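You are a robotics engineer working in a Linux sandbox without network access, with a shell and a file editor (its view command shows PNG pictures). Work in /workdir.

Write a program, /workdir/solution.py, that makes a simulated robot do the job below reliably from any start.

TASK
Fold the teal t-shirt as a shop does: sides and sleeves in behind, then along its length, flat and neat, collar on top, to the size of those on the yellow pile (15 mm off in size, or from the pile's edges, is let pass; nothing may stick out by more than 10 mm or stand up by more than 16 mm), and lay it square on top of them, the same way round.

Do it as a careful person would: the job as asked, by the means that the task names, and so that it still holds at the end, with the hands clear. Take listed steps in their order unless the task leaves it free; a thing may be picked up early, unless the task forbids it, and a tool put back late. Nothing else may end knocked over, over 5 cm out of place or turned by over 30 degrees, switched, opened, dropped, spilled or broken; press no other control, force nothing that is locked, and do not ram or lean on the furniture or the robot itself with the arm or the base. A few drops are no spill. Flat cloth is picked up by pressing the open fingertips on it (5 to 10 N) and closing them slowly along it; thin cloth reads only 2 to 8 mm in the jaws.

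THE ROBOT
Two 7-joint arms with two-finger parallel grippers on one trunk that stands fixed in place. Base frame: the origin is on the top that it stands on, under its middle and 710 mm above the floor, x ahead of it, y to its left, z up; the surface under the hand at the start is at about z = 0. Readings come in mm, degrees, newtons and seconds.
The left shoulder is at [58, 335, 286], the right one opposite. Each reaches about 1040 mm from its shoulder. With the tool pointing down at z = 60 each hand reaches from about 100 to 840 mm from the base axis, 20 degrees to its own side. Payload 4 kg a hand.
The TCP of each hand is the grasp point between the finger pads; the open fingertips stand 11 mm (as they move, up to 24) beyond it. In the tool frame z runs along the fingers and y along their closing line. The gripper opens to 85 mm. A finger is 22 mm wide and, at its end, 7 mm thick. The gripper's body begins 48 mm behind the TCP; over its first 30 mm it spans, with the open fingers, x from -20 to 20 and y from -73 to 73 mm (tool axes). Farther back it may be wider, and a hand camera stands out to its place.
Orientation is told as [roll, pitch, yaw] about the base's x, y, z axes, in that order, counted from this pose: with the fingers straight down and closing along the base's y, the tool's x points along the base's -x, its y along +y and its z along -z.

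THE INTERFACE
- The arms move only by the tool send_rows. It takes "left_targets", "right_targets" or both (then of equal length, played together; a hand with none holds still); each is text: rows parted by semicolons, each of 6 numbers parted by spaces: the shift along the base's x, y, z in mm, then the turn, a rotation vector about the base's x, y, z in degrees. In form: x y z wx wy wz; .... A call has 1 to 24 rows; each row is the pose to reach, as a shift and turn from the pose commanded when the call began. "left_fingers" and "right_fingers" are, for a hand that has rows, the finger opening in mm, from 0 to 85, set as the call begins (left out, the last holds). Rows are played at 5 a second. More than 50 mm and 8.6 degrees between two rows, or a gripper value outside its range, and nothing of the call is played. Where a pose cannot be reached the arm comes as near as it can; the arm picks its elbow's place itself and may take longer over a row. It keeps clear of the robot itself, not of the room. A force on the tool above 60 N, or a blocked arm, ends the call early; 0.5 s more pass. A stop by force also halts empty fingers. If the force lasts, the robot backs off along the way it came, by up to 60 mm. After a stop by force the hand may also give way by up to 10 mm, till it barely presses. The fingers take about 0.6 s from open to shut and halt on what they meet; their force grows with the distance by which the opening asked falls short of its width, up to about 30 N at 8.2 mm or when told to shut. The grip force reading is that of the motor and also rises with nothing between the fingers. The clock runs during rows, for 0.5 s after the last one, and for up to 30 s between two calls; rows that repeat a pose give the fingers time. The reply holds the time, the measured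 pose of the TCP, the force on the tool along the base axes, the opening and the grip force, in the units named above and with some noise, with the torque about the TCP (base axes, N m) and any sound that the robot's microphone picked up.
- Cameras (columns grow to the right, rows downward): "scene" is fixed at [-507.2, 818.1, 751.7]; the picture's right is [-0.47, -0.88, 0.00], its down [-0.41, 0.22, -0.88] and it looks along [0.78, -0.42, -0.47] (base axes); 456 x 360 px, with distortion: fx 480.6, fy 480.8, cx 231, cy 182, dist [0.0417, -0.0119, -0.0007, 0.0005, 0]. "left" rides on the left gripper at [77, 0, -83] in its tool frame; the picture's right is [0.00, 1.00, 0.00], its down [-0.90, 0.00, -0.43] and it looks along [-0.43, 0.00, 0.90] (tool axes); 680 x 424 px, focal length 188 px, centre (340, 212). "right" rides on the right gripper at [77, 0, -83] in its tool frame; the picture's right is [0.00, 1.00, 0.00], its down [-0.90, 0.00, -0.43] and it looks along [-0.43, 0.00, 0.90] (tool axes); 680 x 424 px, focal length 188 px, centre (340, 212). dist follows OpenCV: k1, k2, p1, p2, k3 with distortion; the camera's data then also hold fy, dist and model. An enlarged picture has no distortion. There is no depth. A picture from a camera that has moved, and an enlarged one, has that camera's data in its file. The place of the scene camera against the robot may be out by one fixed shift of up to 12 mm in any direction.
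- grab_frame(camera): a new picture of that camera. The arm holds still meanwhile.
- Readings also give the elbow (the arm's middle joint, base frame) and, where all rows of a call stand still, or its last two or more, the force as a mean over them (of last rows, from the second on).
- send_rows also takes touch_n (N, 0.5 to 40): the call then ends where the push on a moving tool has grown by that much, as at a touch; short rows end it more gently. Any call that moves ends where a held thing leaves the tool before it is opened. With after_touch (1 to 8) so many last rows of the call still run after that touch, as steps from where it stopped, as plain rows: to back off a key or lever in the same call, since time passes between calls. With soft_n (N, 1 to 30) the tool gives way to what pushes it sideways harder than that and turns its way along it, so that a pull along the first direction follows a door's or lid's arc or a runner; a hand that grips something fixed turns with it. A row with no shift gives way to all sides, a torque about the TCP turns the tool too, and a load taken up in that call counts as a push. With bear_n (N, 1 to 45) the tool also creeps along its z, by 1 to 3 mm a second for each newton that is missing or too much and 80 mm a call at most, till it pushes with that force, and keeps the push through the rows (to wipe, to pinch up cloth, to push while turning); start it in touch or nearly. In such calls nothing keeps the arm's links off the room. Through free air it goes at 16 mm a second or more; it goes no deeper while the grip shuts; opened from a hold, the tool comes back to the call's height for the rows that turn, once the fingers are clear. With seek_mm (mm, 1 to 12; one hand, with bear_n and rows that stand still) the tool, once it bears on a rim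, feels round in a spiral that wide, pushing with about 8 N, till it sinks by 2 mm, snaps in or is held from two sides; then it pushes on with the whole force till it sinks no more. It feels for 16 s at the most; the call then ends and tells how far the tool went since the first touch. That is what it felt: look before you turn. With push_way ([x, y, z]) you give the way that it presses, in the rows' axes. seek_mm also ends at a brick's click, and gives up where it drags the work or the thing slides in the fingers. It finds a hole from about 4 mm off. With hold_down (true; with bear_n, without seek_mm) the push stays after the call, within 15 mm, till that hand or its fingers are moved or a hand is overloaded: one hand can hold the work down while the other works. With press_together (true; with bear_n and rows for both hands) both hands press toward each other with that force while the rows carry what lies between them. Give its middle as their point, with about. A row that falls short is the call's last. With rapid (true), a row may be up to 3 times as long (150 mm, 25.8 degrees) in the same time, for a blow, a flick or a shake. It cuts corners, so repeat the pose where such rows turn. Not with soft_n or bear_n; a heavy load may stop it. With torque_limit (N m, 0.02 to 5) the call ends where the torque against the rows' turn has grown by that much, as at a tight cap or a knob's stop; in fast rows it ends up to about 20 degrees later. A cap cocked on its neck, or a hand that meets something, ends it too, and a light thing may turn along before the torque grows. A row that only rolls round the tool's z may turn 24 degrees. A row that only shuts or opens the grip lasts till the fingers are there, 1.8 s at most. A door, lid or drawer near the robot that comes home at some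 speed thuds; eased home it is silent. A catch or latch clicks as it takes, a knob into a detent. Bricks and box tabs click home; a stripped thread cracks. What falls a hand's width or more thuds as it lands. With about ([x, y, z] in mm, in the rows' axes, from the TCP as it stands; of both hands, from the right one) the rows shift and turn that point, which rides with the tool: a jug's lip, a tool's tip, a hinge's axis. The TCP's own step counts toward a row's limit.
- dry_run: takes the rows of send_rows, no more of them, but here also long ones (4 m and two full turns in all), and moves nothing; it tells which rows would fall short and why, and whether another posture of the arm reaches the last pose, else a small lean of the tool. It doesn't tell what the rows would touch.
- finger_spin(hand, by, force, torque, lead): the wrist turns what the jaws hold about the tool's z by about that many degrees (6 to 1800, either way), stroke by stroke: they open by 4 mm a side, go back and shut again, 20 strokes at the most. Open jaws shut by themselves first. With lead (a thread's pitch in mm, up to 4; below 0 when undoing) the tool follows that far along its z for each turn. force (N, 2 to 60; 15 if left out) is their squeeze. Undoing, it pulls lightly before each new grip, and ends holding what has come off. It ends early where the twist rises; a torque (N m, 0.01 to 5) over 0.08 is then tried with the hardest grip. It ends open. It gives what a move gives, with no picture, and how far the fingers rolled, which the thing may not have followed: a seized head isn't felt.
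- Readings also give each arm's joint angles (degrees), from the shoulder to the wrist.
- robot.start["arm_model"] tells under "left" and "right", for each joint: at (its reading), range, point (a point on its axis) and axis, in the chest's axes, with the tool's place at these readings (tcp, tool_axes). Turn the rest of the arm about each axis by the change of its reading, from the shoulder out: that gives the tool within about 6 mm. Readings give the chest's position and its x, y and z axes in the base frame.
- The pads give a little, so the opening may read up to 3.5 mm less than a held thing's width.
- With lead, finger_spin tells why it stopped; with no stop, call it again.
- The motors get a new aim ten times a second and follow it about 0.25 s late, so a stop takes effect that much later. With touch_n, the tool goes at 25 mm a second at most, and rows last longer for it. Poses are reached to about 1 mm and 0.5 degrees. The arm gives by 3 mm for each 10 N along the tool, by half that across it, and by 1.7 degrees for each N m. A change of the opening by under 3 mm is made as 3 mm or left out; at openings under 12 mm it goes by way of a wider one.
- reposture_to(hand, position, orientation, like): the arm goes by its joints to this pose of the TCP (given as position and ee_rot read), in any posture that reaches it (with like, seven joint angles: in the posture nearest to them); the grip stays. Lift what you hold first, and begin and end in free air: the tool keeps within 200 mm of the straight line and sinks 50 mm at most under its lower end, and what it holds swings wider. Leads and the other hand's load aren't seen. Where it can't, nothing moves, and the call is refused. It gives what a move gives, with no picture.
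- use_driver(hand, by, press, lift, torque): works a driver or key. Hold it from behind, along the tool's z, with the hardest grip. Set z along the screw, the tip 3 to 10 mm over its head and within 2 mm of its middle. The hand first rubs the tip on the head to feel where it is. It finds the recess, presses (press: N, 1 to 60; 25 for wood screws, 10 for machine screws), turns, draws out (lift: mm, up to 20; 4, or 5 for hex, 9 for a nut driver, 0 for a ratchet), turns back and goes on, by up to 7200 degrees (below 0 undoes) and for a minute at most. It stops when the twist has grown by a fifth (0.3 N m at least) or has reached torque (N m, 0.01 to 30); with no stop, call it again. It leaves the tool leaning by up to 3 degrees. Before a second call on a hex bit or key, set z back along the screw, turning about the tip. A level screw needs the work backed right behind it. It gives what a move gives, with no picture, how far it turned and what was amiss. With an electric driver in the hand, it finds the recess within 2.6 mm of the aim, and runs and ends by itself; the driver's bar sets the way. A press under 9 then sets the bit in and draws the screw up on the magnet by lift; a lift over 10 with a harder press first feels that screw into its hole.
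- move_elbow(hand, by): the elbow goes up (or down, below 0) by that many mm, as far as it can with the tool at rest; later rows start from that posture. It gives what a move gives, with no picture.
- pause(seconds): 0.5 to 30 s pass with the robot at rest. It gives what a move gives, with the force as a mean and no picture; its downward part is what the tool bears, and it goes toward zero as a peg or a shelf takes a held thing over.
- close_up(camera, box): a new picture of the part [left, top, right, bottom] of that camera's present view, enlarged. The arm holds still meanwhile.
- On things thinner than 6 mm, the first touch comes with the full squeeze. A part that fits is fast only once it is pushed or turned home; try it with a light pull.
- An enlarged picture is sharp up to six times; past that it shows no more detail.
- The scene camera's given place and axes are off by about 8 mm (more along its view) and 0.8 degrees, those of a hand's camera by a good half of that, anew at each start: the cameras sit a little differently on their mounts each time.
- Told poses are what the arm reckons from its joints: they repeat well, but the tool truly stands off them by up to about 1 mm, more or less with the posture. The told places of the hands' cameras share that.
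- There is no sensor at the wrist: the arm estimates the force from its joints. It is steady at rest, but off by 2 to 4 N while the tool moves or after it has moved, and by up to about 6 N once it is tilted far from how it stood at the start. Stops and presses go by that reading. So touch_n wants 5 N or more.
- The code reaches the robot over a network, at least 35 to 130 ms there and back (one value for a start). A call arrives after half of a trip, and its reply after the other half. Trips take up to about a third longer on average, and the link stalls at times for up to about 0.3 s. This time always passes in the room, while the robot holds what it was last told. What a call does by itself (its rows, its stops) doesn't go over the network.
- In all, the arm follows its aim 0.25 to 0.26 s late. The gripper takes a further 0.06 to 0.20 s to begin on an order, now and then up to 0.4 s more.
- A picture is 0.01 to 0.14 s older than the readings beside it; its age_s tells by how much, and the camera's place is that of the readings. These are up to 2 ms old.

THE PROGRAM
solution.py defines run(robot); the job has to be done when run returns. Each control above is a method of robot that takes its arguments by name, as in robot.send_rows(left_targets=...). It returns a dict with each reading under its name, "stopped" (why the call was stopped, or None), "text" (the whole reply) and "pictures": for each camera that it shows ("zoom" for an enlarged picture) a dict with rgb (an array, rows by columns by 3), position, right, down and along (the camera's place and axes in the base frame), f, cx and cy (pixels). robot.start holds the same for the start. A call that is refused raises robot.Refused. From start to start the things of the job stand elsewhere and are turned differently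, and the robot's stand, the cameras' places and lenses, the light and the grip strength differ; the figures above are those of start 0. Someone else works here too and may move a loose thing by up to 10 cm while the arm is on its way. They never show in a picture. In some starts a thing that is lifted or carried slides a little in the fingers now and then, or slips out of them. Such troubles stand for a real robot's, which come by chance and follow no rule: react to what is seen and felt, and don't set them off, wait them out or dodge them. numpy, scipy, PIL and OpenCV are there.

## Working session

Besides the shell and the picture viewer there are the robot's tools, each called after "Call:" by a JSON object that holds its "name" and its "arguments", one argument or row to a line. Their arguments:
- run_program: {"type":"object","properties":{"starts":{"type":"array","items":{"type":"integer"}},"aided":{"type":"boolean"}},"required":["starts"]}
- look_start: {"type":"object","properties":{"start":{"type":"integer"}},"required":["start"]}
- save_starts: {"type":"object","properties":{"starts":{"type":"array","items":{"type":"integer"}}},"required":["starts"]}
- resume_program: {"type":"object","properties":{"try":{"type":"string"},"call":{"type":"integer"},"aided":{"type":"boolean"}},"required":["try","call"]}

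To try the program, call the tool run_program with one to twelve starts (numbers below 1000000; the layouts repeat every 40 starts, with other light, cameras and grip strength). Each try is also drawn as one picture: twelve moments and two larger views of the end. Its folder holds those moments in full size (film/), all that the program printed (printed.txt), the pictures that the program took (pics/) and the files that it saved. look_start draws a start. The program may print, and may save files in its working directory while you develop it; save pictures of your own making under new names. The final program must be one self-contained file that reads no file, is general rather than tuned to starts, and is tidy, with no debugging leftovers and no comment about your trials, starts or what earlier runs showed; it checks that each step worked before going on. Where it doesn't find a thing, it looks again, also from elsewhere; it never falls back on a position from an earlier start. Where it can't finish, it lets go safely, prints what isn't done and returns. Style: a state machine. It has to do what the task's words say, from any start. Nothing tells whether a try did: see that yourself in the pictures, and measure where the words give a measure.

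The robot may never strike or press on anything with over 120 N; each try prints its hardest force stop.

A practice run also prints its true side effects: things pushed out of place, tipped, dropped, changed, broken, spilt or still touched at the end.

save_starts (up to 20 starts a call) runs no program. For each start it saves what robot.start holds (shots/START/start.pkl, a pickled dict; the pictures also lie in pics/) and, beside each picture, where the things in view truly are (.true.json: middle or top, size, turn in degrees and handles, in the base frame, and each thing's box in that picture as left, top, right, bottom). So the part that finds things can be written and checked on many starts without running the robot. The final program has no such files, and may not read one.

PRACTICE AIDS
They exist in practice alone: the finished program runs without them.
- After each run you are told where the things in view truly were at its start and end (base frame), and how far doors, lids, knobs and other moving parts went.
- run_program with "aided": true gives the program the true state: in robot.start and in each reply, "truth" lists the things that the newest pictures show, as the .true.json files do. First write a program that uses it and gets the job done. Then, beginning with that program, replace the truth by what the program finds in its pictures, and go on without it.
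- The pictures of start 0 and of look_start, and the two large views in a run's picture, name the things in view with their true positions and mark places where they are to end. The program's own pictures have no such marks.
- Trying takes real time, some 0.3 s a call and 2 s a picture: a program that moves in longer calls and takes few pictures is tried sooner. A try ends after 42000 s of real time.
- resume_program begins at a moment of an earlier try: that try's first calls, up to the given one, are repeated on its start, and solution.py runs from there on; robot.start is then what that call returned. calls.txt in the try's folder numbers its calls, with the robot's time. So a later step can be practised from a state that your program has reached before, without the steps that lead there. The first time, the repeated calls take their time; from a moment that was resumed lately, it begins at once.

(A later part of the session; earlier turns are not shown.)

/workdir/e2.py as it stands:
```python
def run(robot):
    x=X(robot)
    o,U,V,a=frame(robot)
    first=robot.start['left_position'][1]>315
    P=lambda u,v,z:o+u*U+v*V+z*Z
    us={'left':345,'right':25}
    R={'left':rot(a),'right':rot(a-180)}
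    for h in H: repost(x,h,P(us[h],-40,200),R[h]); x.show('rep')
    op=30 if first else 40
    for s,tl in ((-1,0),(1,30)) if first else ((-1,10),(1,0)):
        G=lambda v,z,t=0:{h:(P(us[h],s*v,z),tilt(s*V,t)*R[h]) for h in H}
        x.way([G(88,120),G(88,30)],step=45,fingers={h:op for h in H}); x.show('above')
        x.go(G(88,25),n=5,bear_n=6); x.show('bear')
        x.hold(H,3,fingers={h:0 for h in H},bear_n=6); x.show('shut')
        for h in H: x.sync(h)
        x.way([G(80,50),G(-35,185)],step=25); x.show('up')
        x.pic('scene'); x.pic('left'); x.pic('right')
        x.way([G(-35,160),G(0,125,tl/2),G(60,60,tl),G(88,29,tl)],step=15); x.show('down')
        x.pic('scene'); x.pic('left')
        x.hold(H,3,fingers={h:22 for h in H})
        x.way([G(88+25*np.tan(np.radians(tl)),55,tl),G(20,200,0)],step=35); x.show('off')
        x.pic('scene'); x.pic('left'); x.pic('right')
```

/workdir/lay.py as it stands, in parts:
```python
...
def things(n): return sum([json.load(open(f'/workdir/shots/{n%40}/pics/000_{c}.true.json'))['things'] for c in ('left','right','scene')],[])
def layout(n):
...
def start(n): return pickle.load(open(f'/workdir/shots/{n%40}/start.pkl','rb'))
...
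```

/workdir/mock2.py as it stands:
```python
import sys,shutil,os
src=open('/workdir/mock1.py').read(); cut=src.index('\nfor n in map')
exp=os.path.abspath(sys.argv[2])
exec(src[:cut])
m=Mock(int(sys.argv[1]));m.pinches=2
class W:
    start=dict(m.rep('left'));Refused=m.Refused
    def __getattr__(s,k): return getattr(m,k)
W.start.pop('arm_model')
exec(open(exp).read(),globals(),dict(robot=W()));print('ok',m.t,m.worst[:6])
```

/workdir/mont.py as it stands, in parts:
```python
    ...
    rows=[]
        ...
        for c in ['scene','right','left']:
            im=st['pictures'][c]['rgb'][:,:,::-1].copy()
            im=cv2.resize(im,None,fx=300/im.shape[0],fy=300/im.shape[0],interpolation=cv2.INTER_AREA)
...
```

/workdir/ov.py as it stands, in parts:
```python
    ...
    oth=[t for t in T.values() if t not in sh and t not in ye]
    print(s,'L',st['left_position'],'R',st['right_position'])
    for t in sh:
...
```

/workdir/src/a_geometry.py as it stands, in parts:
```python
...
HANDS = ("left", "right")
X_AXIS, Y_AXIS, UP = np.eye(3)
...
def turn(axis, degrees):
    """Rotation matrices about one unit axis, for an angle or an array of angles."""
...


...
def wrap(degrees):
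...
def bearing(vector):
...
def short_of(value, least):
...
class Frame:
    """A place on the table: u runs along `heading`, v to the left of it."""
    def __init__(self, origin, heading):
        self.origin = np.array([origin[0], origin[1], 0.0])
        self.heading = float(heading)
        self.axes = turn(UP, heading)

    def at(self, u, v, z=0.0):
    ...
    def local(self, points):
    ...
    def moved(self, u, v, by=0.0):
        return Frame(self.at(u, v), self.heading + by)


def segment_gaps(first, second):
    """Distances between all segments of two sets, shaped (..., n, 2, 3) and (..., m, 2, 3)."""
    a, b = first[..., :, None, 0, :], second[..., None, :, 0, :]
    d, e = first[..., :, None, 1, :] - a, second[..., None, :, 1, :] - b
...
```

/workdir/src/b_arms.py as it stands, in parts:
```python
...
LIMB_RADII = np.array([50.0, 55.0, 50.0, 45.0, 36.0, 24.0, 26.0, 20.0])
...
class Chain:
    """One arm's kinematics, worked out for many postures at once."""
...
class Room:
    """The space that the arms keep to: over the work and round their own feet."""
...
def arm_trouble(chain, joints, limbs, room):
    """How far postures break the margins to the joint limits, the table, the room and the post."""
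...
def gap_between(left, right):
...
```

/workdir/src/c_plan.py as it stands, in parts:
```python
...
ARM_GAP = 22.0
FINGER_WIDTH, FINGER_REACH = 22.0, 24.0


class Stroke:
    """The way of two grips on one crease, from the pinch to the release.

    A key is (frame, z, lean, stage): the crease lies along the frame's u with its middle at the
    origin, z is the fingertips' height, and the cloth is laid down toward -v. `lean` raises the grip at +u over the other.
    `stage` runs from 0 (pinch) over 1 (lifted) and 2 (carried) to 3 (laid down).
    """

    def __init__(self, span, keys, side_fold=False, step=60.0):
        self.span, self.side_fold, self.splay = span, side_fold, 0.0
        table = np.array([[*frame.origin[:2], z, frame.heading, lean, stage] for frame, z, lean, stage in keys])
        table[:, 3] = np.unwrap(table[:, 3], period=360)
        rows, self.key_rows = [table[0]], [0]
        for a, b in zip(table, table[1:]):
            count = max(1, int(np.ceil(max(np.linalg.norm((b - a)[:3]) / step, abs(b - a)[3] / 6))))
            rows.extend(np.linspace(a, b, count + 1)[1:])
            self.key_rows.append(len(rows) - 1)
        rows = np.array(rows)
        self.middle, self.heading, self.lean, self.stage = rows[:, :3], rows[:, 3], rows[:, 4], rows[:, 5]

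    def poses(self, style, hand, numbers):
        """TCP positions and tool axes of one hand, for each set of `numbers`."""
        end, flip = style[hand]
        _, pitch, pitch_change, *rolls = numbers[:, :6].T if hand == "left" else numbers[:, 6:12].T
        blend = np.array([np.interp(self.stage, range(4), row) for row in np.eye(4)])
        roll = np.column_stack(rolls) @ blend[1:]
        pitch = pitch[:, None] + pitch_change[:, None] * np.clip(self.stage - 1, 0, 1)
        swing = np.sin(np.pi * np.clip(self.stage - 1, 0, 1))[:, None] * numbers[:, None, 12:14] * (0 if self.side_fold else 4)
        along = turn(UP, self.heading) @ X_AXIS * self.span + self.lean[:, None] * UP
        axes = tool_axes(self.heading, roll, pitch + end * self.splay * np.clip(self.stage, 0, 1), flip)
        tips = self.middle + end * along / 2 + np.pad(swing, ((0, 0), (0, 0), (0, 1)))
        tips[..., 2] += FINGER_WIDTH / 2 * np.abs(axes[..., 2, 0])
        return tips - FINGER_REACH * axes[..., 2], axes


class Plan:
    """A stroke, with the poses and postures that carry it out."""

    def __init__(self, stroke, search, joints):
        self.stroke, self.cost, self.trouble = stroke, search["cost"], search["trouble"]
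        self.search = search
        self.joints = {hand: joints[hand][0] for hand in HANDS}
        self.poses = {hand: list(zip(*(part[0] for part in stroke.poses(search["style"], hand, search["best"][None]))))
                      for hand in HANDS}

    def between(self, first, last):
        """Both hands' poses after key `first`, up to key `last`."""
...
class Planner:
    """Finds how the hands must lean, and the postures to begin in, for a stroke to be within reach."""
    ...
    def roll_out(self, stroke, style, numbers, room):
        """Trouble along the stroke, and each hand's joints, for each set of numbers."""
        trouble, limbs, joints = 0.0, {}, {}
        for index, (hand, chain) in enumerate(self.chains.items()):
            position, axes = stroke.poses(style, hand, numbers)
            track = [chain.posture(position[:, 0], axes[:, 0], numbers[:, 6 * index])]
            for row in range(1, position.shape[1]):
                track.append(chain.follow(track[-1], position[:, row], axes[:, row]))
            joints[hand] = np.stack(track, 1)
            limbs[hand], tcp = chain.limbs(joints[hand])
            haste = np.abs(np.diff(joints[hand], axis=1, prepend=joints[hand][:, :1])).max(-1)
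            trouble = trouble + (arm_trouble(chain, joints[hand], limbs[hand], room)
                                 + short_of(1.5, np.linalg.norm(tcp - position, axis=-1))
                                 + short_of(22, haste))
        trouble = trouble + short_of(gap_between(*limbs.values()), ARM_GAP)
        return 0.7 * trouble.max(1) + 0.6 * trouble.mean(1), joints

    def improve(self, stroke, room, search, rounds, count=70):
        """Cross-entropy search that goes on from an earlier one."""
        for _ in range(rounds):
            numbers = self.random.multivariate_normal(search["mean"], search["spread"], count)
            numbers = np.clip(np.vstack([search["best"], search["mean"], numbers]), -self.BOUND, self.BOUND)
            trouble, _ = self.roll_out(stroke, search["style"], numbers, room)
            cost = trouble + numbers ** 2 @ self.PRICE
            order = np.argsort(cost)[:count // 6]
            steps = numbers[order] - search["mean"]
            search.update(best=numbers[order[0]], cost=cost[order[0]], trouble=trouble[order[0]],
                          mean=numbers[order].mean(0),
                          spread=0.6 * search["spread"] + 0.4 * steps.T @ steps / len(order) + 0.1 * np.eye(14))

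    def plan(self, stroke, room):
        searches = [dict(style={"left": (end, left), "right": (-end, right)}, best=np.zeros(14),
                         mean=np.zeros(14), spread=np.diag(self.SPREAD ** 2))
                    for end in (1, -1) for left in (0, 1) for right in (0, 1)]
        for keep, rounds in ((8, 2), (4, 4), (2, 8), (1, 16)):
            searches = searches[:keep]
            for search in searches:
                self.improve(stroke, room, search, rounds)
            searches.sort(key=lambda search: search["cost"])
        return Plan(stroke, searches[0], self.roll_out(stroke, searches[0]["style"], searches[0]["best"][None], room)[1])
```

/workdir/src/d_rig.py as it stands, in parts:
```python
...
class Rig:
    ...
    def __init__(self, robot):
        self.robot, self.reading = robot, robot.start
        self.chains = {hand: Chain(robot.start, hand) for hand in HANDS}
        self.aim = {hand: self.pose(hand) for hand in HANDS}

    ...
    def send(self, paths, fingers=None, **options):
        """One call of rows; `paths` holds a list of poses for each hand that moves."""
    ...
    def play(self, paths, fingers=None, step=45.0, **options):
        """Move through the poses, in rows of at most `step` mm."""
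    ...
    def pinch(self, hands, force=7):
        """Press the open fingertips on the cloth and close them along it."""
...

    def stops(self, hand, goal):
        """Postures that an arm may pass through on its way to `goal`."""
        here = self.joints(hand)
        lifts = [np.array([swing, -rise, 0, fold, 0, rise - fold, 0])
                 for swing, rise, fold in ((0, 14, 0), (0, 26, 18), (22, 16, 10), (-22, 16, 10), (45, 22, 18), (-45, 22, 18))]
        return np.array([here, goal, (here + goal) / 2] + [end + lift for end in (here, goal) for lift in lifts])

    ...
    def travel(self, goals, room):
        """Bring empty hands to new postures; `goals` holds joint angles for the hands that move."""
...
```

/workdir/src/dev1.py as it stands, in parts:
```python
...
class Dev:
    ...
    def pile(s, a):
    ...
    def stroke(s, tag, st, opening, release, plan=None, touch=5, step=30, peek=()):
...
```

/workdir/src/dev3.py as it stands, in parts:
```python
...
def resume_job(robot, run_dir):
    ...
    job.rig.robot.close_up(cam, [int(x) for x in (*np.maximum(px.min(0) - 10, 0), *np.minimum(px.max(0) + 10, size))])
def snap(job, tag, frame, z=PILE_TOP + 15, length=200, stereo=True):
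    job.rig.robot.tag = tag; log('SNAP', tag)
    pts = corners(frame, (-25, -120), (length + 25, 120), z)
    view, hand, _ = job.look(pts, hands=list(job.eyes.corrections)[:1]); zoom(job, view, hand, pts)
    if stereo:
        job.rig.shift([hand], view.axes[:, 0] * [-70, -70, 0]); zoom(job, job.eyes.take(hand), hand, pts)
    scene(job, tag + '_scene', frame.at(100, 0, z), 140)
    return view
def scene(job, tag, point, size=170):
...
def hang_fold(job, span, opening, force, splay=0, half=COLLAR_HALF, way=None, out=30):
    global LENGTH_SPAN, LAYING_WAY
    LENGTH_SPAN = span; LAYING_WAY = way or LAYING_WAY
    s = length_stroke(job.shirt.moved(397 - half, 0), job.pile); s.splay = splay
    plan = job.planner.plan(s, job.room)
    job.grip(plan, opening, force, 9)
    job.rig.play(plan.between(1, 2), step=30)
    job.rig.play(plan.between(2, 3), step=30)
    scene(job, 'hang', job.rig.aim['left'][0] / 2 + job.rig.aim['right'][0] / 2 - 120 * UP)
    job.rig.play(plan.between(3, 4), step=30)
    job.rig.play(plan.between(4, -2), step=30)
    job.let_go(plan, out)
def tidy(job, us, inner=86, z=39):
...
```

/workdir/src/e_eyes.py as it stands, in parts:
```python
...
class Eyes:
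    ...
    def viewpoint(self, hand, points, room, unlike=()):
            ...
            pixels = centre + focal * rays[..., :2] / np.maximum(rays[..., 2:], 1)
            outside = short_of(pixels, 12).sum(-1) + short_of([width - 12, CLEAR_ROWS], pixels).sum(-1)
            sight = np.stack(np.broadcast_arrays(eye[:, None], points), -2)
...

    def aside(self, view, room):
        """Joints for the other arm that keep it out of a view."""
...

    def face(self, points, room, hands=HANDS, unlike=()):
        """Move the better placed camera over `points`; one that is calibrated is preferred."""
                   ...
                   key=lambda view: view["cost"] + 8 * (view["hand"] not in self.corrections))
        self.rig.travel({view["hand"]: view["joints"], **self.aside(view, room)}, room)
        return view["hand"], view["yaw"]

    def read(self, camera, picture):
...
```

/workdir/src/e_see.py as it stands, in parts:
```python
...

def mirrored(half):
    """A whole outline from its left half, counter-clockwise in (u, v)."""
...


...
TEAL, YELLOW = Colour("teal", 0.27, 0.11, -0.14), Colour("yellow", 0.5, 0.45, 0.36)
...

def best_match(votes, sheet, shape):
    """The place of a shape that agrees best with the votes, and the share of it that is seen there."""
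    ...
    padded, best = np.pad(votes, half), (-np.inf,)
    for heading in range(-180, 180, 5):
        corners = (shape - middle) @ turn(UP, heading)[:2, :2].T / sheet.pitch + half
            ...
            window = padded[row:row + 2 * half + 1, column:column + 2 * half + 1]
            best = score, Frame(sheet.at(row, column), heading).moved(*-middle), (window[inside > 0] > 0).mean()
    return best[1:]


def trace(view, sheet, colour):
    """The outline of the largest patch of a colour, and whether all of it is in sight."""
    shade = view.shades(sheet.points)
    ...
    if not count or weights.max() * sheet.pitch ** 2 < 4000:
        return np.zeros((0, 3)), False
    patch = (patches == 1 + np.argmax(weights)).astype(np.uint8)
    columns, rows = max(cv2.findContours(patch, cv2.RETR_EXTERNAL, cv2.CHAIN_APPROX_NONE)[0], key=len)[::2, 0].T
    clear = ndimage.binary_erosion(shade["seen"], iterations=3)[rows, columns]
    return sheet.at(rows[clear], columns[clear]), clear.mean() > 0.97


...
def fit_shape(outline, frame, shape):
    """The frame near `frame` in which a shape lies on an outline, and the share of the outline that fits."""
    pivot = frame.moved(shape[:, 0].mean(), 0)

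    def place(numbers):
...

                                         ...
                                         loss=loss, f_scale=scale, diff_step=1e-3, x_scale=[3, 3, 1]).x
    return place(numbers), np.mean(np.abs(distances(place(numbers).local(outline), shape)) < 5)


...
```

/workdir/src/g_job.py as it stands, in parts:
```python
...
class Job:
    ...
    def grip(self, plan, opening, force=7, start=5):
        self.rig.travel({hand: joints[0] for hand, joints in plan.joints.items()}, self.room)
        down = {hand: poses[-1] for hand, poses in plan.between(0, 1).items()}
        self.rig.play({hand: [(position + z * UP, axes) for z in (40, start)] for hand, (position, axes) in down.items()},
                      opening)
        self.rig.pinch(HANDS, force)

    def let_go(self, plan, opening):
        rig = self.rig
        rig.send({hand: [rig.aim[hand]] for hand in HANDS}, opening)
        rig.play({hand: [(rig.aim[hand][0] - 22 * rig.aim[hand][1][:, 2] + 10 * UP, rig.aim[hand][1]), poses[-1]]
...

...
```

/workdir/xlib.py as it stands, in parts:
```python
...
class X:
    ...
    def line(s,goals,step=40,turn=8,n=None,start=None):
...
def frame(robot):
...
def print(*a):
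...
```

View /workdir/tmp/m.png

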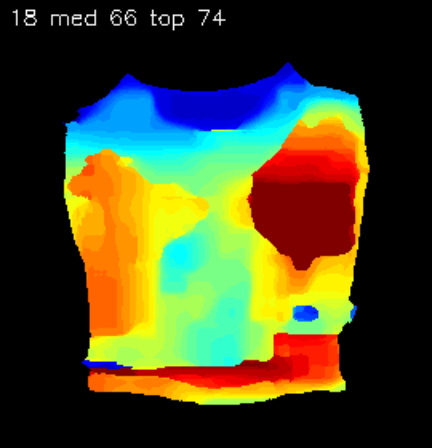

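```bash
cd /workdir; python - <<'E'
p='src/c_plan.py';s=open(p).read()
s=s.replace('''        self.joints = {hand: joints[hand][0] for hand in HANDS}
        self.poses = {hand: list(zip(*(part[0] for part in stroke.poses(search["style"], hand, search["best"][None]))))
                      for hand in HANDS}''','''        self.joints = {hand: track[0] for hand, track in joints.items()}
        self.poses = {hand: list(zip(*(part[0] for part in stroke.poses(search["style"], hand, search["best"][None]))))
                      for hand in joints}''')
s=s.replace('''        for index, (hand, chain) in enumerate(self.chains.items()):
            position''','''        for hand in style:
            chain, index = self.chains[hand], HANDS.index(hand)
            position''')
s=s.replace('''        trouble = trouble + short_of(gap_between(*limbs.values()), ARM_GAP)
''','''        if len(style) == 2:
            trouble = trouble + short_of(gap_between(*limbs.values()), ARM_GAP)
''')
s=s.replace('''    def plan(self, stroke, room):
        searches = [dict(style={"left": (end, left), "right": (-end, right)}, best=np.zeros(14),
                         mean=np.zeros(14), spread=np.diag(self.SPREAD ** 2))
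                    for end in (1, -1) for left in (0, 1) for right in (0, 1)]
''','''    def plan(self, stroke, room):
        if stroke.span:
            styles = [{"left": (end, left), "right": (-end, right)}
                      for end in (1, -1) for left in (0, 1) for right in (0, 1)]
        else:
            styles = [{hand: (0, flip)} for hand in HANDS for flip in (0, 1)]
        searches = [dict(style=style, best=np.zeros(14), mean=np.zeros(14), spread=np.diag(self.SPREAD ** 2))
                    for style in styles]
''')
open(p,'w').write(s)
p='src/e_eyes.py';s=open(p).read()
old=s[s.index('    def aside('):s.index('    def face(')]
s=s.replace(old,'').replace('''**self.aside(view, room)}''','''**self.rig.aside(view["hand"], view["limbs"][None], room, view["sight"])}''')
open(p,'w').write(s)
p='src/d_rig.py';s=open(p).read()
s=s.replace('''    def stops(self''','''    def aside(self, hand, way, room, sight=None):
        """Joints for the other arm that keep it clear of a hand's limbs on their `way`, and out of its sight."""
        other = HANDS[hand == "left"]
        chain, here = self.chains[other], self.joints(other)
        swing, rise, fold, twist = self.random.uniform([-110, -10, -15, -60], [110, 50, 60, 60], (400, 4)).T
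        change = np.column_stack([swing, -rise, 0 * rise, fold, 0 * rise, rise - fold, twist])
        joints = here + np.vstack([np.zeros(7), change])
        limbs, tcp = chain.limbs(joints)
        cost = (2 * arm_trouble(chain, joints, limbs, room) + 2 * short_of(gap_between(limbs[:, None], way).min(1), 45)
                + short_of(tcp[:, 2], 150) + 0.01 * np.abs(joints - here).sum(1))
        if sight is not None:
            cost += 0.5 * short_of(segment_gaps(sight, limbs[:, 1:]) - LIMB_RADII[1:], 25).max((-1, -2))
        return {other: joints[np.argmin(cost)]}

    def stops(self''').replace('''        self.robot, self.reading = robot, robot.start
''','''        self.robot, self.reading, self.random = robot, robot.start, np.random.default_rng(2)
''')
open(p,'w').write(s)
p='src/g_job.py';s=open(p).read()
s=s.replace('''        self.rig.travel({hand: joints[0] for hand, joints in plan.joints.items()}, self.room)
''','''        goals = {hand: joints[0] for hand, joints in plan.joints.items()}
        if len(goals) == 1:
            (hand, track), = plan.joints.items()
            goals.update(self.rig.aside(hand, self.rig.chains[hand].limbs(track)[0], self.room))
        self.rig.travel(goals, self.room)
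''').replace("self.rig.pinch(HANDS, force)","self.rig.pinch(down, force)").replace("rig.send({hand: [rig.aim[hand]] for hand in HANDS}, opening)","rig.send({hand: [rig.aim[hand]] for hand in plan.poses}, opening)")
open(p,'w').write(s)
p='src/dev3.py';s=open(p).read()
s=s.replace("job.rig.aim['left'][0] / 2 + job.rig.aim['right'][0] / 2 - 120 * UP)","np.mean([job.rig.aim[h][0] for h in plan.poses], 0) - 130 * UP)").replace("    job.rig.play(plan.between(3, 4), step=30)\n","    job.rig.play(plan.between(3, 4), step=30)\n    scene(job, 'hang', np.mean([job.rig.aim[h][0] for h in plan.poses], 0) - 130 * UP)\n").replace("stereo=True","stereo=False")
open(p,'w').write(s)
E
cat > exps/c.py <<'E'
job, spy = resume_job(robot, '011_start18')
hang_fold(job, 0, 56, 11, half=200, way=[(205, 215), (205, 190), (190, 160), (90, 56), (32, 14), (22, 9)])
snap(job, 'end', job.pile)
E
./build.sh g_job.py devbase.py dev3.py; OMP_NUM_THREADS=1 V=1 python mock2.py 18 exps/c.py 2>&1 | grep -v "^     \|^rows\|^post\|^   T" | tail -12; rm -f tmp/queue/*; cp exps/c.py tmp/queue/; python - <<'E'
import lay,numpy as np
for n in range(40):
    o,a,c,b=lay.layout(n); print(n,np.round(o[:2]).astype(int),round(a),None if c is None else np.round(c[:2]).astype(int),None if b is None else round(b),end=' | ' if n%2==0 else '\n')
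E
```

```text
plan start trouble 0.0 cost 0.0 [(0, 0)] [0, 0, 0, 0, 0, 0, 0, 0, 0, 0, 0, 0, 0, 0]
shut t=12.9 real 10 
SCENE hang
SCENE hang
SNAP end
SCENE end_scene
ok 33.89999999999996 []
0 [215 204] 10 [234 628] -10 | 1 [114   2] -2 [266 372] -24
2 [176 226] 4 [192 534] 2 | 3 [176 276] 4 [232 642] 3
4 [176 250] 3 [226 637] -16 | 5 [188  64] 9 [237 488] -13
6 [169 260] 5 [179 667] 21 | 7 [176 326] 4 [266 667] 2
8 [126 -24] 4 [262 332] 13 | 9 [124  60] 10 [261 485] -10
10 [179 -18] 0 [273 399] 5 | 11 [114 -60] 1 [361 340] 12
12 [226 124] -86 [515  86] -75 | 13 [129 129] 3 [166 530] 1
14 [176 176] 4 [248 512] 1 | 15 [153 150] 11 [251 563] 30
16 [138 236] 1 [206 634] -5 | 17 [158 248] 4 [281 648] 6
18 [ 496 -138] 85 [187 -63] 110 | 19 [ 524 -116] 97 [ 203 -124] 105
20 [ 142 -194] 54 None None | 21 [ 78 -52] -2 [281 351] 11
22 [198 158] 9 [194 557] -26 | 23 [ 163 -156] 52 None None
24 [176 276] 4 [420 664] -2 | 25 [ 522 -141] 92 [184 -56] 101
26 [146 230] 5 [154 593] -14 | 27 [190 138] -2 [291 528] -7
28 [ 543 -142] 96 [198 -56] 83 | 29 [ 534 -116] 100 [180 -74] 70
30 [169 182] 6 [288 599] -9 | 31 [133 248] 1 [166 595] 29
32 [ 512 -146] 90 [ 197 -102] 78 | 33 [203 292] 0 [175 650] 23
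34 [222 -36] 8 [274 348] 9 | 35 [148 182] 4 [227 554] -28
36 [128 208] -8 [128 516] 8 | 37 [226 124] -86 [573 120] -67
38 [158 166] 9 [168 534] -24 | 39 [194 244] 11 [253 681] -10
```

Call:
{"name": "resume_program", "arguments": {
  "try": "011_start18",
  "call": 32,
  "aided": true
}}

```text
start 18: the program ran to its end; ended at 197 s after 21 calls; force stops 0; side effects: none; picture: runs/014_start18/film.png
truly, at the start (base frame, mm): teal t-shirt middle [513.0, 66.0, 2.0], its own corners (two of the hem, then the upper outer ends) [[346.0, -126.0, 2.0], [646.0, -151.0, 3.0], [751.0, 147.0, 3.0], [293.0, 186.0, 3.0]], the middle of its top edge [529.0, 245.0, 2.0], 100% lying open; folded yellow t-shirt middle [187.0, -63.0, 30.0], turned 20.0 degrees; folded yellow t-shirt middle [181.0, -71.0, 10.0], turned 17.0 degrees
truly, at the end (base frame, mm): teal t-shirt middle [181.0, -45.0, 60.0], its own corners (two of the hem, then the upper outer ends) [[134.0, -24.0, 42.0], [210.0, -39.0, 42.0], [155.0, 28.0, 46.0], [70.0, -19.0, 21.0]], the middle of its top edge [158.0, 26.0, 53.0], 26% lying open; folded yellow t-shirt middle [187.0, -63.0, 30.0], turned 20.0 degrees; folded yellow t-shirt middle [181.0, -71.0, 10.0], turned 17.0 degrees; green curl butter jar middle [850.0, -60.0, 21.0], turned -7.0 degrees
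/workdir/tmp/queue/c.py 05:07:54
end 05:15:16
```

```bash
cd /workdir; python v2.py 4 014*; grep -A2 "^shut" runs/014*/log.txt | cut -c1-140; grep "   T" runs/014*/log.txt | cut -c1-330
```

```text
shut t=172.9 real 185 
     left [514.2, 50.4, 26.2] [-0.1, -0.4, -4.2] F [-1.4, 1.1, 9.8] op 4.0 J [30.6, 48.6, -1.6, 88.0, 2.0, 43.0, 151.1]
     right [477.9, -147.7, 213.8] [0.1, 0.0, -110.7] F [0.1, -0.7, -1.8] op 23.5 J [22.0, 24.9, -2.1, 92.5, 1.0, 62.6, 44.9]
   T {'centre': [515.0, 77.0, 152.0], 'corners': [[610.0, 135.0, 103.0], [485.0, 152.0, 99.0], [447.0, 65.0, 63.0], [541.0, -9.0, 64.0]], 'top_z': 276.0, 'own_corners': [[477.0, 30.0, 61.0], [541.0, -9.0, 64.0], [520.0, 65.0, 49.0], [450.0, 79.0, 55.0]], 'neck': [525.0, 84.0, 82.0]}
   T {'centre': [149.0, 41.0, 150.0], 'corners': [[206.0, -23.0, 69.0], [204.0, 138.0, 101.0], [80.0, 89.0, 93.0], [126.0, -20.0, 80.0]], 'top_z': 274.0, 'own_corners': [[137.0, -18.0, 59.0], [201.0, -30.0, 62.0], [162.0, 34.0, 46.0], [87.0, 20.0, 53.0]], 'neck': [156.0, 52.0, 80.0]}
   T {'centre': [181.0, -45.0, 60.0], 'corners': [[284.0, -45.0, 52.0], [258.0, 45.0, 49.0], [64.0, -1.0, 34.0], [167.0, -141.0, 56.0]], 'top_z': 94.0, 'own_corners': [[134.0, -24.0, 42.0], [210.0, -39.0, 42.0], [155.0, 28.0, 46.0], [70.0, -19.0, 21.0]], 'neck': [158.0, 26.0, 53.0]}
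   T {'centre': [181.0, -45.0, 60.0], 'corners': [[284.0, -45.0, 52.0], [258.0, 45.0, 49.0], [64.0, -1.0, 34.0], [167.0, -141.0, 56.0]], 'top_z': 94.0, 'own_corners': [[134.0, -24.0, 42.0], [210.0, -39.0, 42.0], [155.0, 28.0, 46.0], [70.0, -19.0, 21.0]], 'neck': [158.0, 26.0, 53.0]}
```

View /workdir/tmp/m.png

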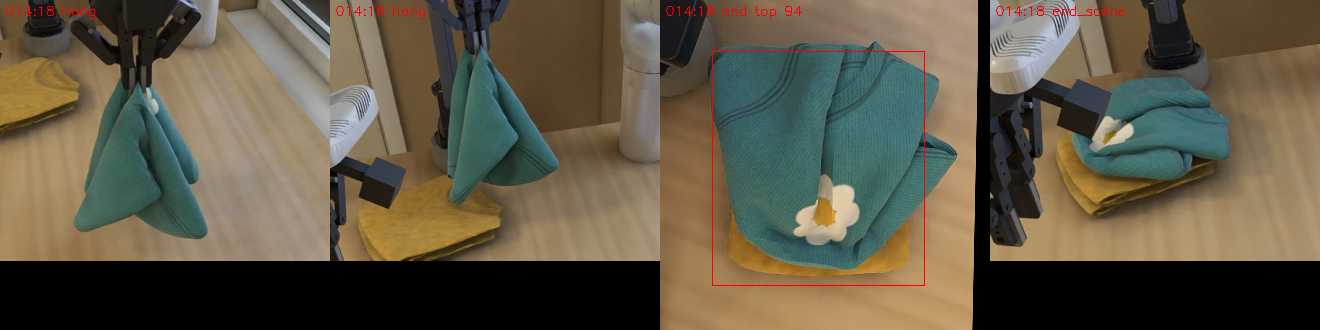

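```bash
cd /workdir; python - <<'E'
import cv2,glob,numpy as np
from mont import mont
ims=[]
for n in (20,23,24,36):
    for c in ('scene','left'):
        im=cv2.imread(glob.glob(f'shots/{n}/pics/*{c}.png')[0]);s=300/im.shape[0];im=cv2.resize(im,None,fx=s,fy=s);cv2.putText(im,f'{n} {c}',(5,15),0,.5,(0,0,255),1);ims.append(im)
rows=[np.hstack(ims[i:i+2]) for i in range(0,8,2)]
w=max(r.shape[1] for r in rows);rows=[np.pad(r,((0,0),(0,w-r.shape[1]),(0,0))) for r in rows]
cv2.imwrite('tmp/m.png',np.vstack([np.hstack(rows[:2]),np.hstack(rows[2:])]))
import lay
for n in (20,23):
    s=lay.start(n);print(s['left_position'],s['right_position'],s['pictures']['scene']['position'],s['pictures']['scene']['along'],[(t['name'],t['centre']) for t in lay.things(n)])
E
```

```text
[479.8, 255.4, 270.8] [435.4, -147.9, 255.1] [ 442.4 -626.   573.7] [-0.3867  0.7671 -0.5119] [('teal t-shirt', [262.0, -28.0, 2.0]), ('window handle', [489.0, 357.0, 367.0]), ('yellow shampoo bar box', [476.0, -292.0, 15.0]), ('purple scalp oil box', [580.0, -283.0, 17.0]), ('green curl butter jar', [417.0, -361.0, 21.0]), ('silver edge balm tin', [527.0, -371.0, 14.0]), ('pink hair mask jar', [463.0, -435.0, 21.0]), ('window sash', [647.0, 304.0, 680.0]), ('brown carton left top flap', [696.0, -421.0, 10.0]), ('teal t-shirt', [262.0, -28.0, 2.0]), ('window handle', [489.0, 357.0, 367.0]), ('yellow shampoo bar box', [476.0, -292.0, 15.0]), ('purple scalp oil box', [580.0, -283.0, 17.0]), ('green curl butter jar', [417.0, -361.0, 21.0]), ('silver edge balm tin', [527.0, -371.0, 14.0]), ('pink hair mask jar', [463.0, -435.0, 21.0]), ('window sash', [647.0, 304.0, 680.0]), ('brown carton left top flap', [696.0, -421.0, 10.0]), ('teal t-shirt', [262.0, -28.0, 2.0]), ('window handle', [489.0, 357.0, 367.0]), ('yellow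 shampoo bar box', [476.0, -292.0, 15.0]), ('purple scalp oil box', [580.0, -283.0, 17.0]), ('green curl butter jar', [417.0, -361.0, 21.0]), ('silver edge balm tin', [527.0, -371.0, 14.0]), ('pink hair mask jar', [463.0, -435.0, 21.0]), ('window sash', [647.0, 304.0, 680.0]), ('brown carton left top flap', [696.0, -421.0, 10.0])]
[429.8, 162.5, 301.3] [429.0, -166.1, 278.6] [  40.5 -364.1  790.8] [ 0.3135  0.5756 -0.7553] [('teal t-shirt', [289.0, 7.0, 2.0]), ('window handle', [489.0, 357.0, 367.0]), ('yellow shampoo bar box', [476.0, -292.0, 15.0]), ('green curl butter jar', [417.0, -361.0, 21.0]), ('purple scalp oil box', [580.0, -283.0, 17.0]), ('silver edge balm tin', [527.0, -371.0, 14.0]), ('pink hair mask jar', [463.0, -435.0, 21.0]), ('teal t-shirt', [289.0, 7.0, 2.0]), ('window handle', [489.0, 357.0, 367.0]), ('yellow shampoo bar box', [476.0, -292.0, 15.0]), ('green curl butter jar', [417.0, -361.0, 21.0]), ('purple scalp oil box', [580.0, -283.0, 17.0]), ('silver edge balm tin', [527.0, -371.0, 14.0]), ('pink hair mask jar', [463.0, -435.0, 21.0]), ('teal t-shirt', [289.0, 7.0, 2.0]), ('window handle', [489.0, 357.0, 367.0]), ('yellow shampoo bar box', [476.0, -292.0, 15.0]), ('green curl butter jar', [417.0, -361.0, 21.0]), ('purple scalp oil box', [580.0, -283.0, 17.0]), ('silver edge balm tin', [527.0, -371.0, 14.0]), ('pink hair mask jar', [463.0, -435.0, 21.0])]
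```

View /workdir/tmp/m.png

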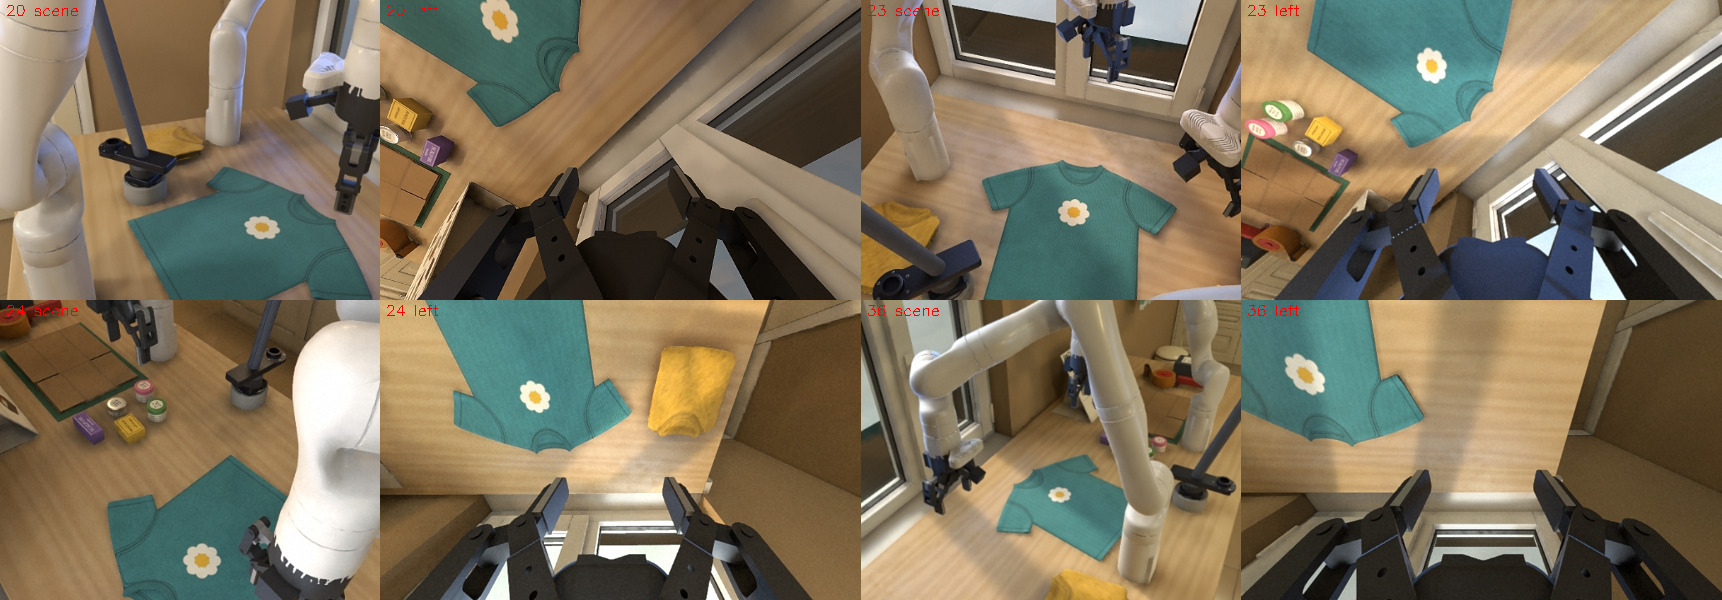

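```bash
cd /workdir; cp -r src src_011; python - <<'E'
p='src/c_plan.py';s=open(p).read()
old=s[s.index('class Stroke:'):s.index('        table = np.array([[*frame')]
s=s.replace(old,'''class Stroke:
    """The way of the fingertips: of two grips `span` apart on one crease, or of one hand if that is 0.

    A key is (frame, z, lean, stage). The crease lies along the frame's u with its middle at the
    origin, and the cloth is laid down toward -v. `lean` raises the grip at +u over the other.
    `stage` runs from 0 (pinch) over 1 (lifted) and 2 (carried) to 3 (laid down).
    """

    def __init__(self, span, keys, swing=0.0, pitch=0.0, reach=SHUT_REACH, step=60.0):
        self.span, self.swing, self.pitch, self.reach = span, swing, pitch, reach
''')
s=s.replace('FINGER_WIDTH, FINGER_REACH = 22.0, 24.0','FINGER_WIDTH = 22.0\nSHUT_REACH, OPEN_REACH = 24.0, 11.0  # How far the fingertips stand beyond the TCP.')
s=s.replace("pitch = pitch[:, None] + pitch_change","pitch = self.pitch + pitch[:, None] + pitch_change").replace("(0 if self.side_fold else 4)","self.swing").replace("pitch + end * self.splay * np.clip(self.stage, 0, 1)","pitch").replace("FINGER_REACH * axes","self.reach * axes")
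s=s.replace('''    def __init__(self, stroke, search, joints):
        self.stroke, self.cost, self.trouble = stroke, search["cost"], search["trouble"]
        self.search = search
        self.joints = {hand: track[0] for hand, track in joints.items()}
        self.poses = {hand: list(zip(*(part[0] for part in stroke.poses(search["style"], hand, search["best"][None]))))
                      for hand in joints}
''','''    def __init__(self, planner, stroke, style, numbers, room):
        self.stroke, self.style, self.numbers = stroke, style, numbers
        (self.trouble,), joints = planner.roll_out(stroke, style, numbers[None], room)
        self.cost = self.trouble + numbers ** 2 @ planner.PRICE
        self.joints = {hand: track[0] for hand, track in joints.items()}
        self.poses = {hand: list(zip(*(part[0] for part in stroke.poses(style, hand, numbers[None]))))
                      for hand in style}
''')
s=s.replace('''search.update(best=numbers[order[0]], cost=cost[order[0]], trouble=trouble[order[0]],
                          mean=numbers[order].mean(0),''','''search.update(best=numbers[order[0]], cost=cost[order[0]], mean=numbers[order].mean(0),''')
s=s.replace('''            searches.sort(key=lambda search: search["cost"])
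''','''            searches.sort(key=lambda search: search["cost"])
            if searches[0]["cost"] < 0.05:
                break
''')
s=s[:s.index('        return Plan(stroke')]+'        return Plan(self, stroke, searches[0]["style"], searches[0]["best"], room)\n'
open(p,'w').write(s)

p='src/e_see.py';s=open(p).read()
old=s[s.index('def mirrored'):s.index('CLEAR_ROWS')]
s=s.replace(old,'''def joined(right, left):
    """A whole outline, counter-clockwise in (u, v), from its two halves."""
    return np.vstack([np.array(right, float) * [1, -1], left[::-1]])


# Half outlines, with u from the hem edge toward the collar.
NECK = [(388, 60), (397, 50), (389, 38), (383.5, 10)]
OPEN_SIDE = [(0, 148.5), (231, 150.5), (217, 187), (296, 236), (335, 179), (352, 146), *NECK]
FIRST_SIDE, STRIP_SIDE = [(0, 73), (385, 63), *NECK], [(0, 88), (380, 77), *NECK]
PILE_SIDE = [(0, 20), (4, 55), (10, 76), (21, 83), (156, 85), (168, 78), (180, 55), (189, 45), (183, 18)]
SHIRT, STRIP, PILE = (joined(half, half) for half in (OPEN_SIDE, STRIP_SIDE, PILE_SIDE))
HALF_FOLDED = {-1: joined(FIRST_SIDE, OPEN_SIDE), 1: joined(OPEN_SIDE, FIRST_SIDE)}
# The top shirt of the pile: its box in its own frame, its top, and the height of its visible rim.
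PILE_LOW, PILE_HIGH = np.array([-3.5, -90.0]), np.array([195.5, 90.0])
PILE_MIDDLE, PILE_TOP, PILE_RIM = 96.0, 41.0, 30.0
''')
s=s.replace('def best_match(votes, sheet, shape):','def best_match(votes, sheet, shape, headings=range(-180, 180, 5)):').replace("for heading in range(-180, 180, 5):","for heading in headings:").replace("Frame(sheet.at(row, column), heading)","Frame(sheet.at(row, column), sheet.frame.heading + heading)")
s=s.replace('''    """The outline of the largest patch of a colour, and whether all of it is in sight."""''','''    """The outline of the largest patch of a colour where it is in clear sight, and how much of it that is."""''')
s=s.replace("return np.zeros((0, 3)), False","return np.zeros((0, 3)), 0.0")
s=s.replace('''    clear = ndimage.binary_erosion(shade["seen"], iterations=3)[rows, columns]
    return sheet.at(rows[clear], columns[clear]), clear.mean() > 0.97''','''    beside = ndimage.binary_dilation((shade["teal"] < TEAL.bare) & (patch == 0), iterations=6)
    clear = (beside & ndimage.binary_erosion(shade["seen"], iterations=3))[rows, columns]
    return sheet.at(rows[clear], columns[clear]), clear.mean()''')
s=s.replace('''    pivot = frame.moved(shape[:, 0].mean(), 0)
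''','''    if len(outline) < 30:
        return frame, 0.0
    pivot = frame.moved(shape[:, 0].mean(), 0)
''').replace("shape)) < 5)","shape)) < 7)")
open(p,'w').write(s)
p='src/a_geometry.py';s=open(p).read()
s=s.replace("self.heading = float(heading)","self.heading = wrap(float(heading))")
s=s.replace('''        return Frame(self.at(u, v), self.heading + by)
''','''        return Frame(self.at(u, v), self.heading + by)

    def box(self, low, high, z=0.0):
        """The corners and the middle of a level rectangle."""
        return self.at(*np.array([*itertools.product(*zip(low, high)), np.add(low, high) / 2]).T, z)
''')
open(p,'w').write(s)
E
cat > src/f_folds.py <<'E'


# ---------------------------------------------------------------- the strokes

HOVER = 125.0
HEM_GRIP, SHOULDER_GRIP = 22.0, 345.0
# Where the side folds are pinched, from the middle line, at the hem and at the shoulder.
# The strip tapers, because its collar half spreads again while it hangs from the hands.
FIRST_LINE, SECOND_LINE = np.array([77.0, 68.0]), np.array([94.0, 84.0])
# The grips' way in the second side fold: (outward shift, height at the shoulder, height at the hem).
# They rise in an arc about the first crease, which so stays on the table.
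SECOND_WAY = [(-12, 25, 25), (-12, 80, 80), (-44, 140, 140), (-92, 174, 168), (-140, 168, 146),
              (-120, 132, 100), (-50, 72, 42), (23, 14, 10), (37, 5, 5)]
# The length fold is pinched this far from the hem, through the side flaps, so that they stay shut.
LENGTH_LINE, LENGTH_SPAN = 196.0, 100.0
# The grips' way over the pile: (distance from its hem edge, height).
LAYING_WAY = [(205, 215), (205, 190), (190, 160), (92, 58), (31, 14), (21, 9)]


def first_way(drag):
    """The grips' way in the first side fold, which draws the shirt along by about `drag`."""
    return [(-12, 25, 25), (min(-12, drag - 140), 155, 155), (drag - 212, 196, 192), (drag - 198, 162, 158),
            (drag - 105, 52, 48), (drag - 12, 8, 8), (drag, 5, 5)]


def side_stroke(shirt, side, line, way):
    """Pinch the shirt along a line on one side of its middle and lay that side under."""
    taper = bearing((SHOULDER_GRIP - HEM_GRIP, side * (line[1] - line[0])))
    crease = shirt.moved((HEM_GRIP + SHOULDER_GRIP) / 2, side * line.mean(), 90 + 90 * side + taper)
    top = int(np.argmax([point[1] for point in way]))
    stages = np.interp(range(len(way)), [-1, top, top + 1, len(way) - 1], [0, 1, 2, 3])
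    keys = [(crease, HOVER, 0, 0), (crease, 0, 0, 0)]
    keys += [(crease.moved(0, -out), (shoulder + hem) / 2, side * (hem - shoulder), stage)
             for (out, shoulder, hem), stage in zip(way, stages)]
    return Stroke(SHOULDER_GRIP - HEM_GRIP, [*keys, (keys[-1][0], HOVER, 0, 3)])


def length_stroke(line, pile, level=0.0):
    """Pinch the cloth across at a frame's origin, carry it over the pile and lay its hem half under."""
    crease = line.moved(0, 0, -90)
    heights = [height for _, height in LAYING_WAY]
    laying = [(pile.moved(u, 0, -90), PILE_TOP + height, 0, stage)
              for (u, height), stage in zip(LAYING_WAY, np.interp(heights, [heights[-1], heights[0]], [3, 2]))]
    keys = [(crease, HOVER + level / 2, 0, 0), (crease, level, 0, 0), (crease.moved(0, 8), level + 28, 0, 0.1),
            (crease.moved(0, 25), laying[0][1], 0, 1), *laying, (laying[-1][0], PILE_TOP + 90, 0, 3)]
    return Stroke(LENGTH_SPAN, keys, swing=4)


def push_stroke(pile, direction, distance):
    """Push the pile at its foot with both open fingertips, along one of its axes."""
    depth = (PILE_HIGH - PILE_LOW)[direction // 90 % 2] / 2
    contact = pile.moved(PILE_MIDDLE, 0, direction).moved(-depth - FINGER_WIDTH / 2, 0)
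    keys = [(-28, HOVER), (-28, 5), (distance, 5), (distance - 25, 8), (distance - 30, HOVER)]
    return Stroke(0, [(contact.moved(u, 0), z, 0, 0) for u, z in keys], pitch=-20, reach=OPEN_REACH)


def pushed(pile, direction, distance):
    return pile.moved(*(turn(UP, direction) @ X_AXIS * distance)[:2])
E
cat > tp2.py <<'E'
import sys,time,lay,numpy as np
exec(''.join(open('/workdir/src/'+f).read() for f in 'a_geometry.py b_arms.py c_plan.py d_rig.py e_see.py e_eyes.py f_folds.py'.split()))
for n in map(int,sys.argv[1:]):
    st=lay.start(n);ch={h:Chain(st,h) for h in HANDS};P=Planner(ch);o,a,c,b=lay.layout(n)
    if c is None: continue
    shirt=Frame(o,a);pile=Frame(c,b).moved(-96,0)
    room=Room(ch,[([np.array(st[h+'_position']) for h in HANDS],110),(shirt.at(*SHIRT.T),130),(pile.box(PILE_LOW,PILE_HIGH),150)])
    away=-np.sign(shirt.local(pile.origin)[1]);line=shirt.moved(LENGTH_LINE,0)
    def f(pl):
        r=P.plan(length_stroke(line,pl),room);return '%.1f[%s]'%(r.cost,' '.join('%.0f'%x for x in r.numbers[[1,5,7,8,10,11]])),r.cost
    s,cst=f(pile);print(n,np.round(c[:2]).astype(int),round(b),s,end=' ')
    if cst>2.5:
        for d,L in ((270,80),(270,150),(0,90)): print('|',d,L,f(pushed(pile,d,L))[0],end=' ')
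    print(flush=True)
E
(OMP_NUM_THREADS=1 timeout 570 python tp2.py $(seq 0 2 39) > tmp/a.txt & OMP_NUM_THREADS=1 timeout 570 python tp2.py $(seq 1 2 39) > tmp/b.txt; wait); sort -n tmp/a.txt tmp/b.txt
```

```text
0 [234 628] -10 5.1[-3 3 36 9 11 -20] | 270 80 3.4[-11 2 29 3 4 -20] | 270 150 3.2[-20 -0 20 1 1 -23] | 0 90 4.6[-2 1 37 9 18 -4] 
1 [266 372] -24 1.6[-11 -0 11 0 -9 -18] 
2 [192 534] 2 3.2[-12 2 28 3 12 -18] | 270 80 5.3[-9 -2 15 2 16 -44] | 270 150 13.4[-20 -7 6 2 8 -49] | 0 90 2.5[-1 0 24 6 25 0] 
3 [232 642] 3 5.5[0 1 38 9 30 -6] | 270 80 3.2[-8 -1 30 5 19 -5] | 270 150 1.6[-5 2 19 4 18 -5] | 0 90 7.2[-1 2 40 10 47 4] 
4 [226 637] -16 6.1[-2 2 37 7 -3 -31] | 270 80 4.2[-12 2 27 4 -3 -28] | 270 150 6.2[-20 1 20 0 -2 -45] | 0 90 4.4[-0 4 36 9 9 -10] 
5 [237 488] -13 2.6[-4 1 18 4 5 -27] | 270 80 4.7[-14 -2 9 1 -1 -43] | 270 150 14.7[-20 -10 4 0 2 -51] | 0 90 1.3[-3 1 20 4 8 -1] 
6 [179 667] 21 8.3[-1 1 40 9 55 7] | 270 80 4.3[1 0 29 7 40 2] | 270 150 2.5[-3 -0 20 5 35 3] | 0 90 49.5[-1 8 38 14 55 29] 
7 [266 667] 2 7.2[1 2 43 10 39 -0] | 270 80 3.7[-1 -0 30 7 29 -0] | 270 150 2.1[-2 -2 23 5 22 -0] | 0 90 10.9[-0 -4 49 12 55 6] 
8 [262 332] 13 1.8[-12 -23 11 1 5 0] 
9 [261 485] -10 1.4[-2 1 20 4 6 -8] 
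10 [273 399] 5 1.0[-11 -7 11 2 13 -1] 
11 [361 340] 12 0.9[-8 -4 14 1 11 -2] 
12 [515  86] -75 0.8[-15 2 8 0 1 -3] 
13 [166 530] 1 4.4[-12 -0 27 1 9 -30] | 270 80 15.9[-13 4 12 3 18 -55] | 270 150 37.2[-21 -8 6 1 5 -53] | 0 90 2.4[-2 -2 25 6 19 -4] 
14 [248 512] 1 1.8[-1 2 22 6 18 -4] 
15 [251 563] 30 4.2[0 -0 22 5 49 7] | 270 80 2.6[-5 -4 18 4 39 5] | 270 150 2.0[-7 -7 16 2 32 1] | 0 90 35.2[-6 -3 33 5 51 28] 
16 [206 634] -5 5.5[-2 3 39 7 12 -22] | 270 80 3.6[-11 2 29 3 13 -20] | 270 150 4.0[-20 7 20 0 12 -27] | 0 90 5.2[-1 -0 37 9 26 -4] 
17 [281 648] 6 6.7[-1 -1 38 10 43 2] | 270 80 3.5[-1 1 28 7 33 2] | 270 150 1.9[-2 1 21 4 24 2] | 0 90 16.1[-5 1 52 10 55 39] 
18 [187 -63] 110 0.8[-13 -0 10 1 -1 2] 
19 [ 203 -124] 105 1.0[-16 -8 7 1 2 0] 
21 [281 351] 11 1.3[-12 -16 11 1 7 2] 
22 [194 557] -26 5.5[-15 2 24 1 -16 -38] | 270 80 14.5[-33 -0 8 -3 -54 -55] | 270 150 40.1[-39 6 3 -8 -19 -55] | 0 90 2.9[-15 3 25 1 -3 -18] 
24 [420 664] -2 25.6[-2 -4 46 21 55 34] | 270 80 5.6[-3 -0 36 9 39 4] | 270 150 3.2[-0 1 27 6 32 1] | 0 90 62.1[7 8 40 20 55 31] 
25 [184 -56] 101 0.9[-12 3 10 1 -0 1] 
26 [154 593] -14 6.6[-9 2 31 4 -7 -42] | 270 80 23.1[-20 -5 20 -0 -15 -55] | 270 150 43.6[-28 4 13 -5 -14 -55] | 0 90 3.3[1 3 28 7 2 -19] 
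27 [291 528] -7 2.2[0 2 25 6 16 -2] 
28 [198 -56] 83 0.8[10 0 -13 -1 -2 -6] 
29 [180 -74] 70 0.8[12 2 -10 0 2 -5] 
31 [166 595] 29 4.6[2 0 29 6 45 5] | 270 80 2.7[-6 -5 20 4 37 3] | 270 150 2.1[-9 -12 13 4 30 3] | 0 90 22.6[-2 -2 40 7 55 45] 
```

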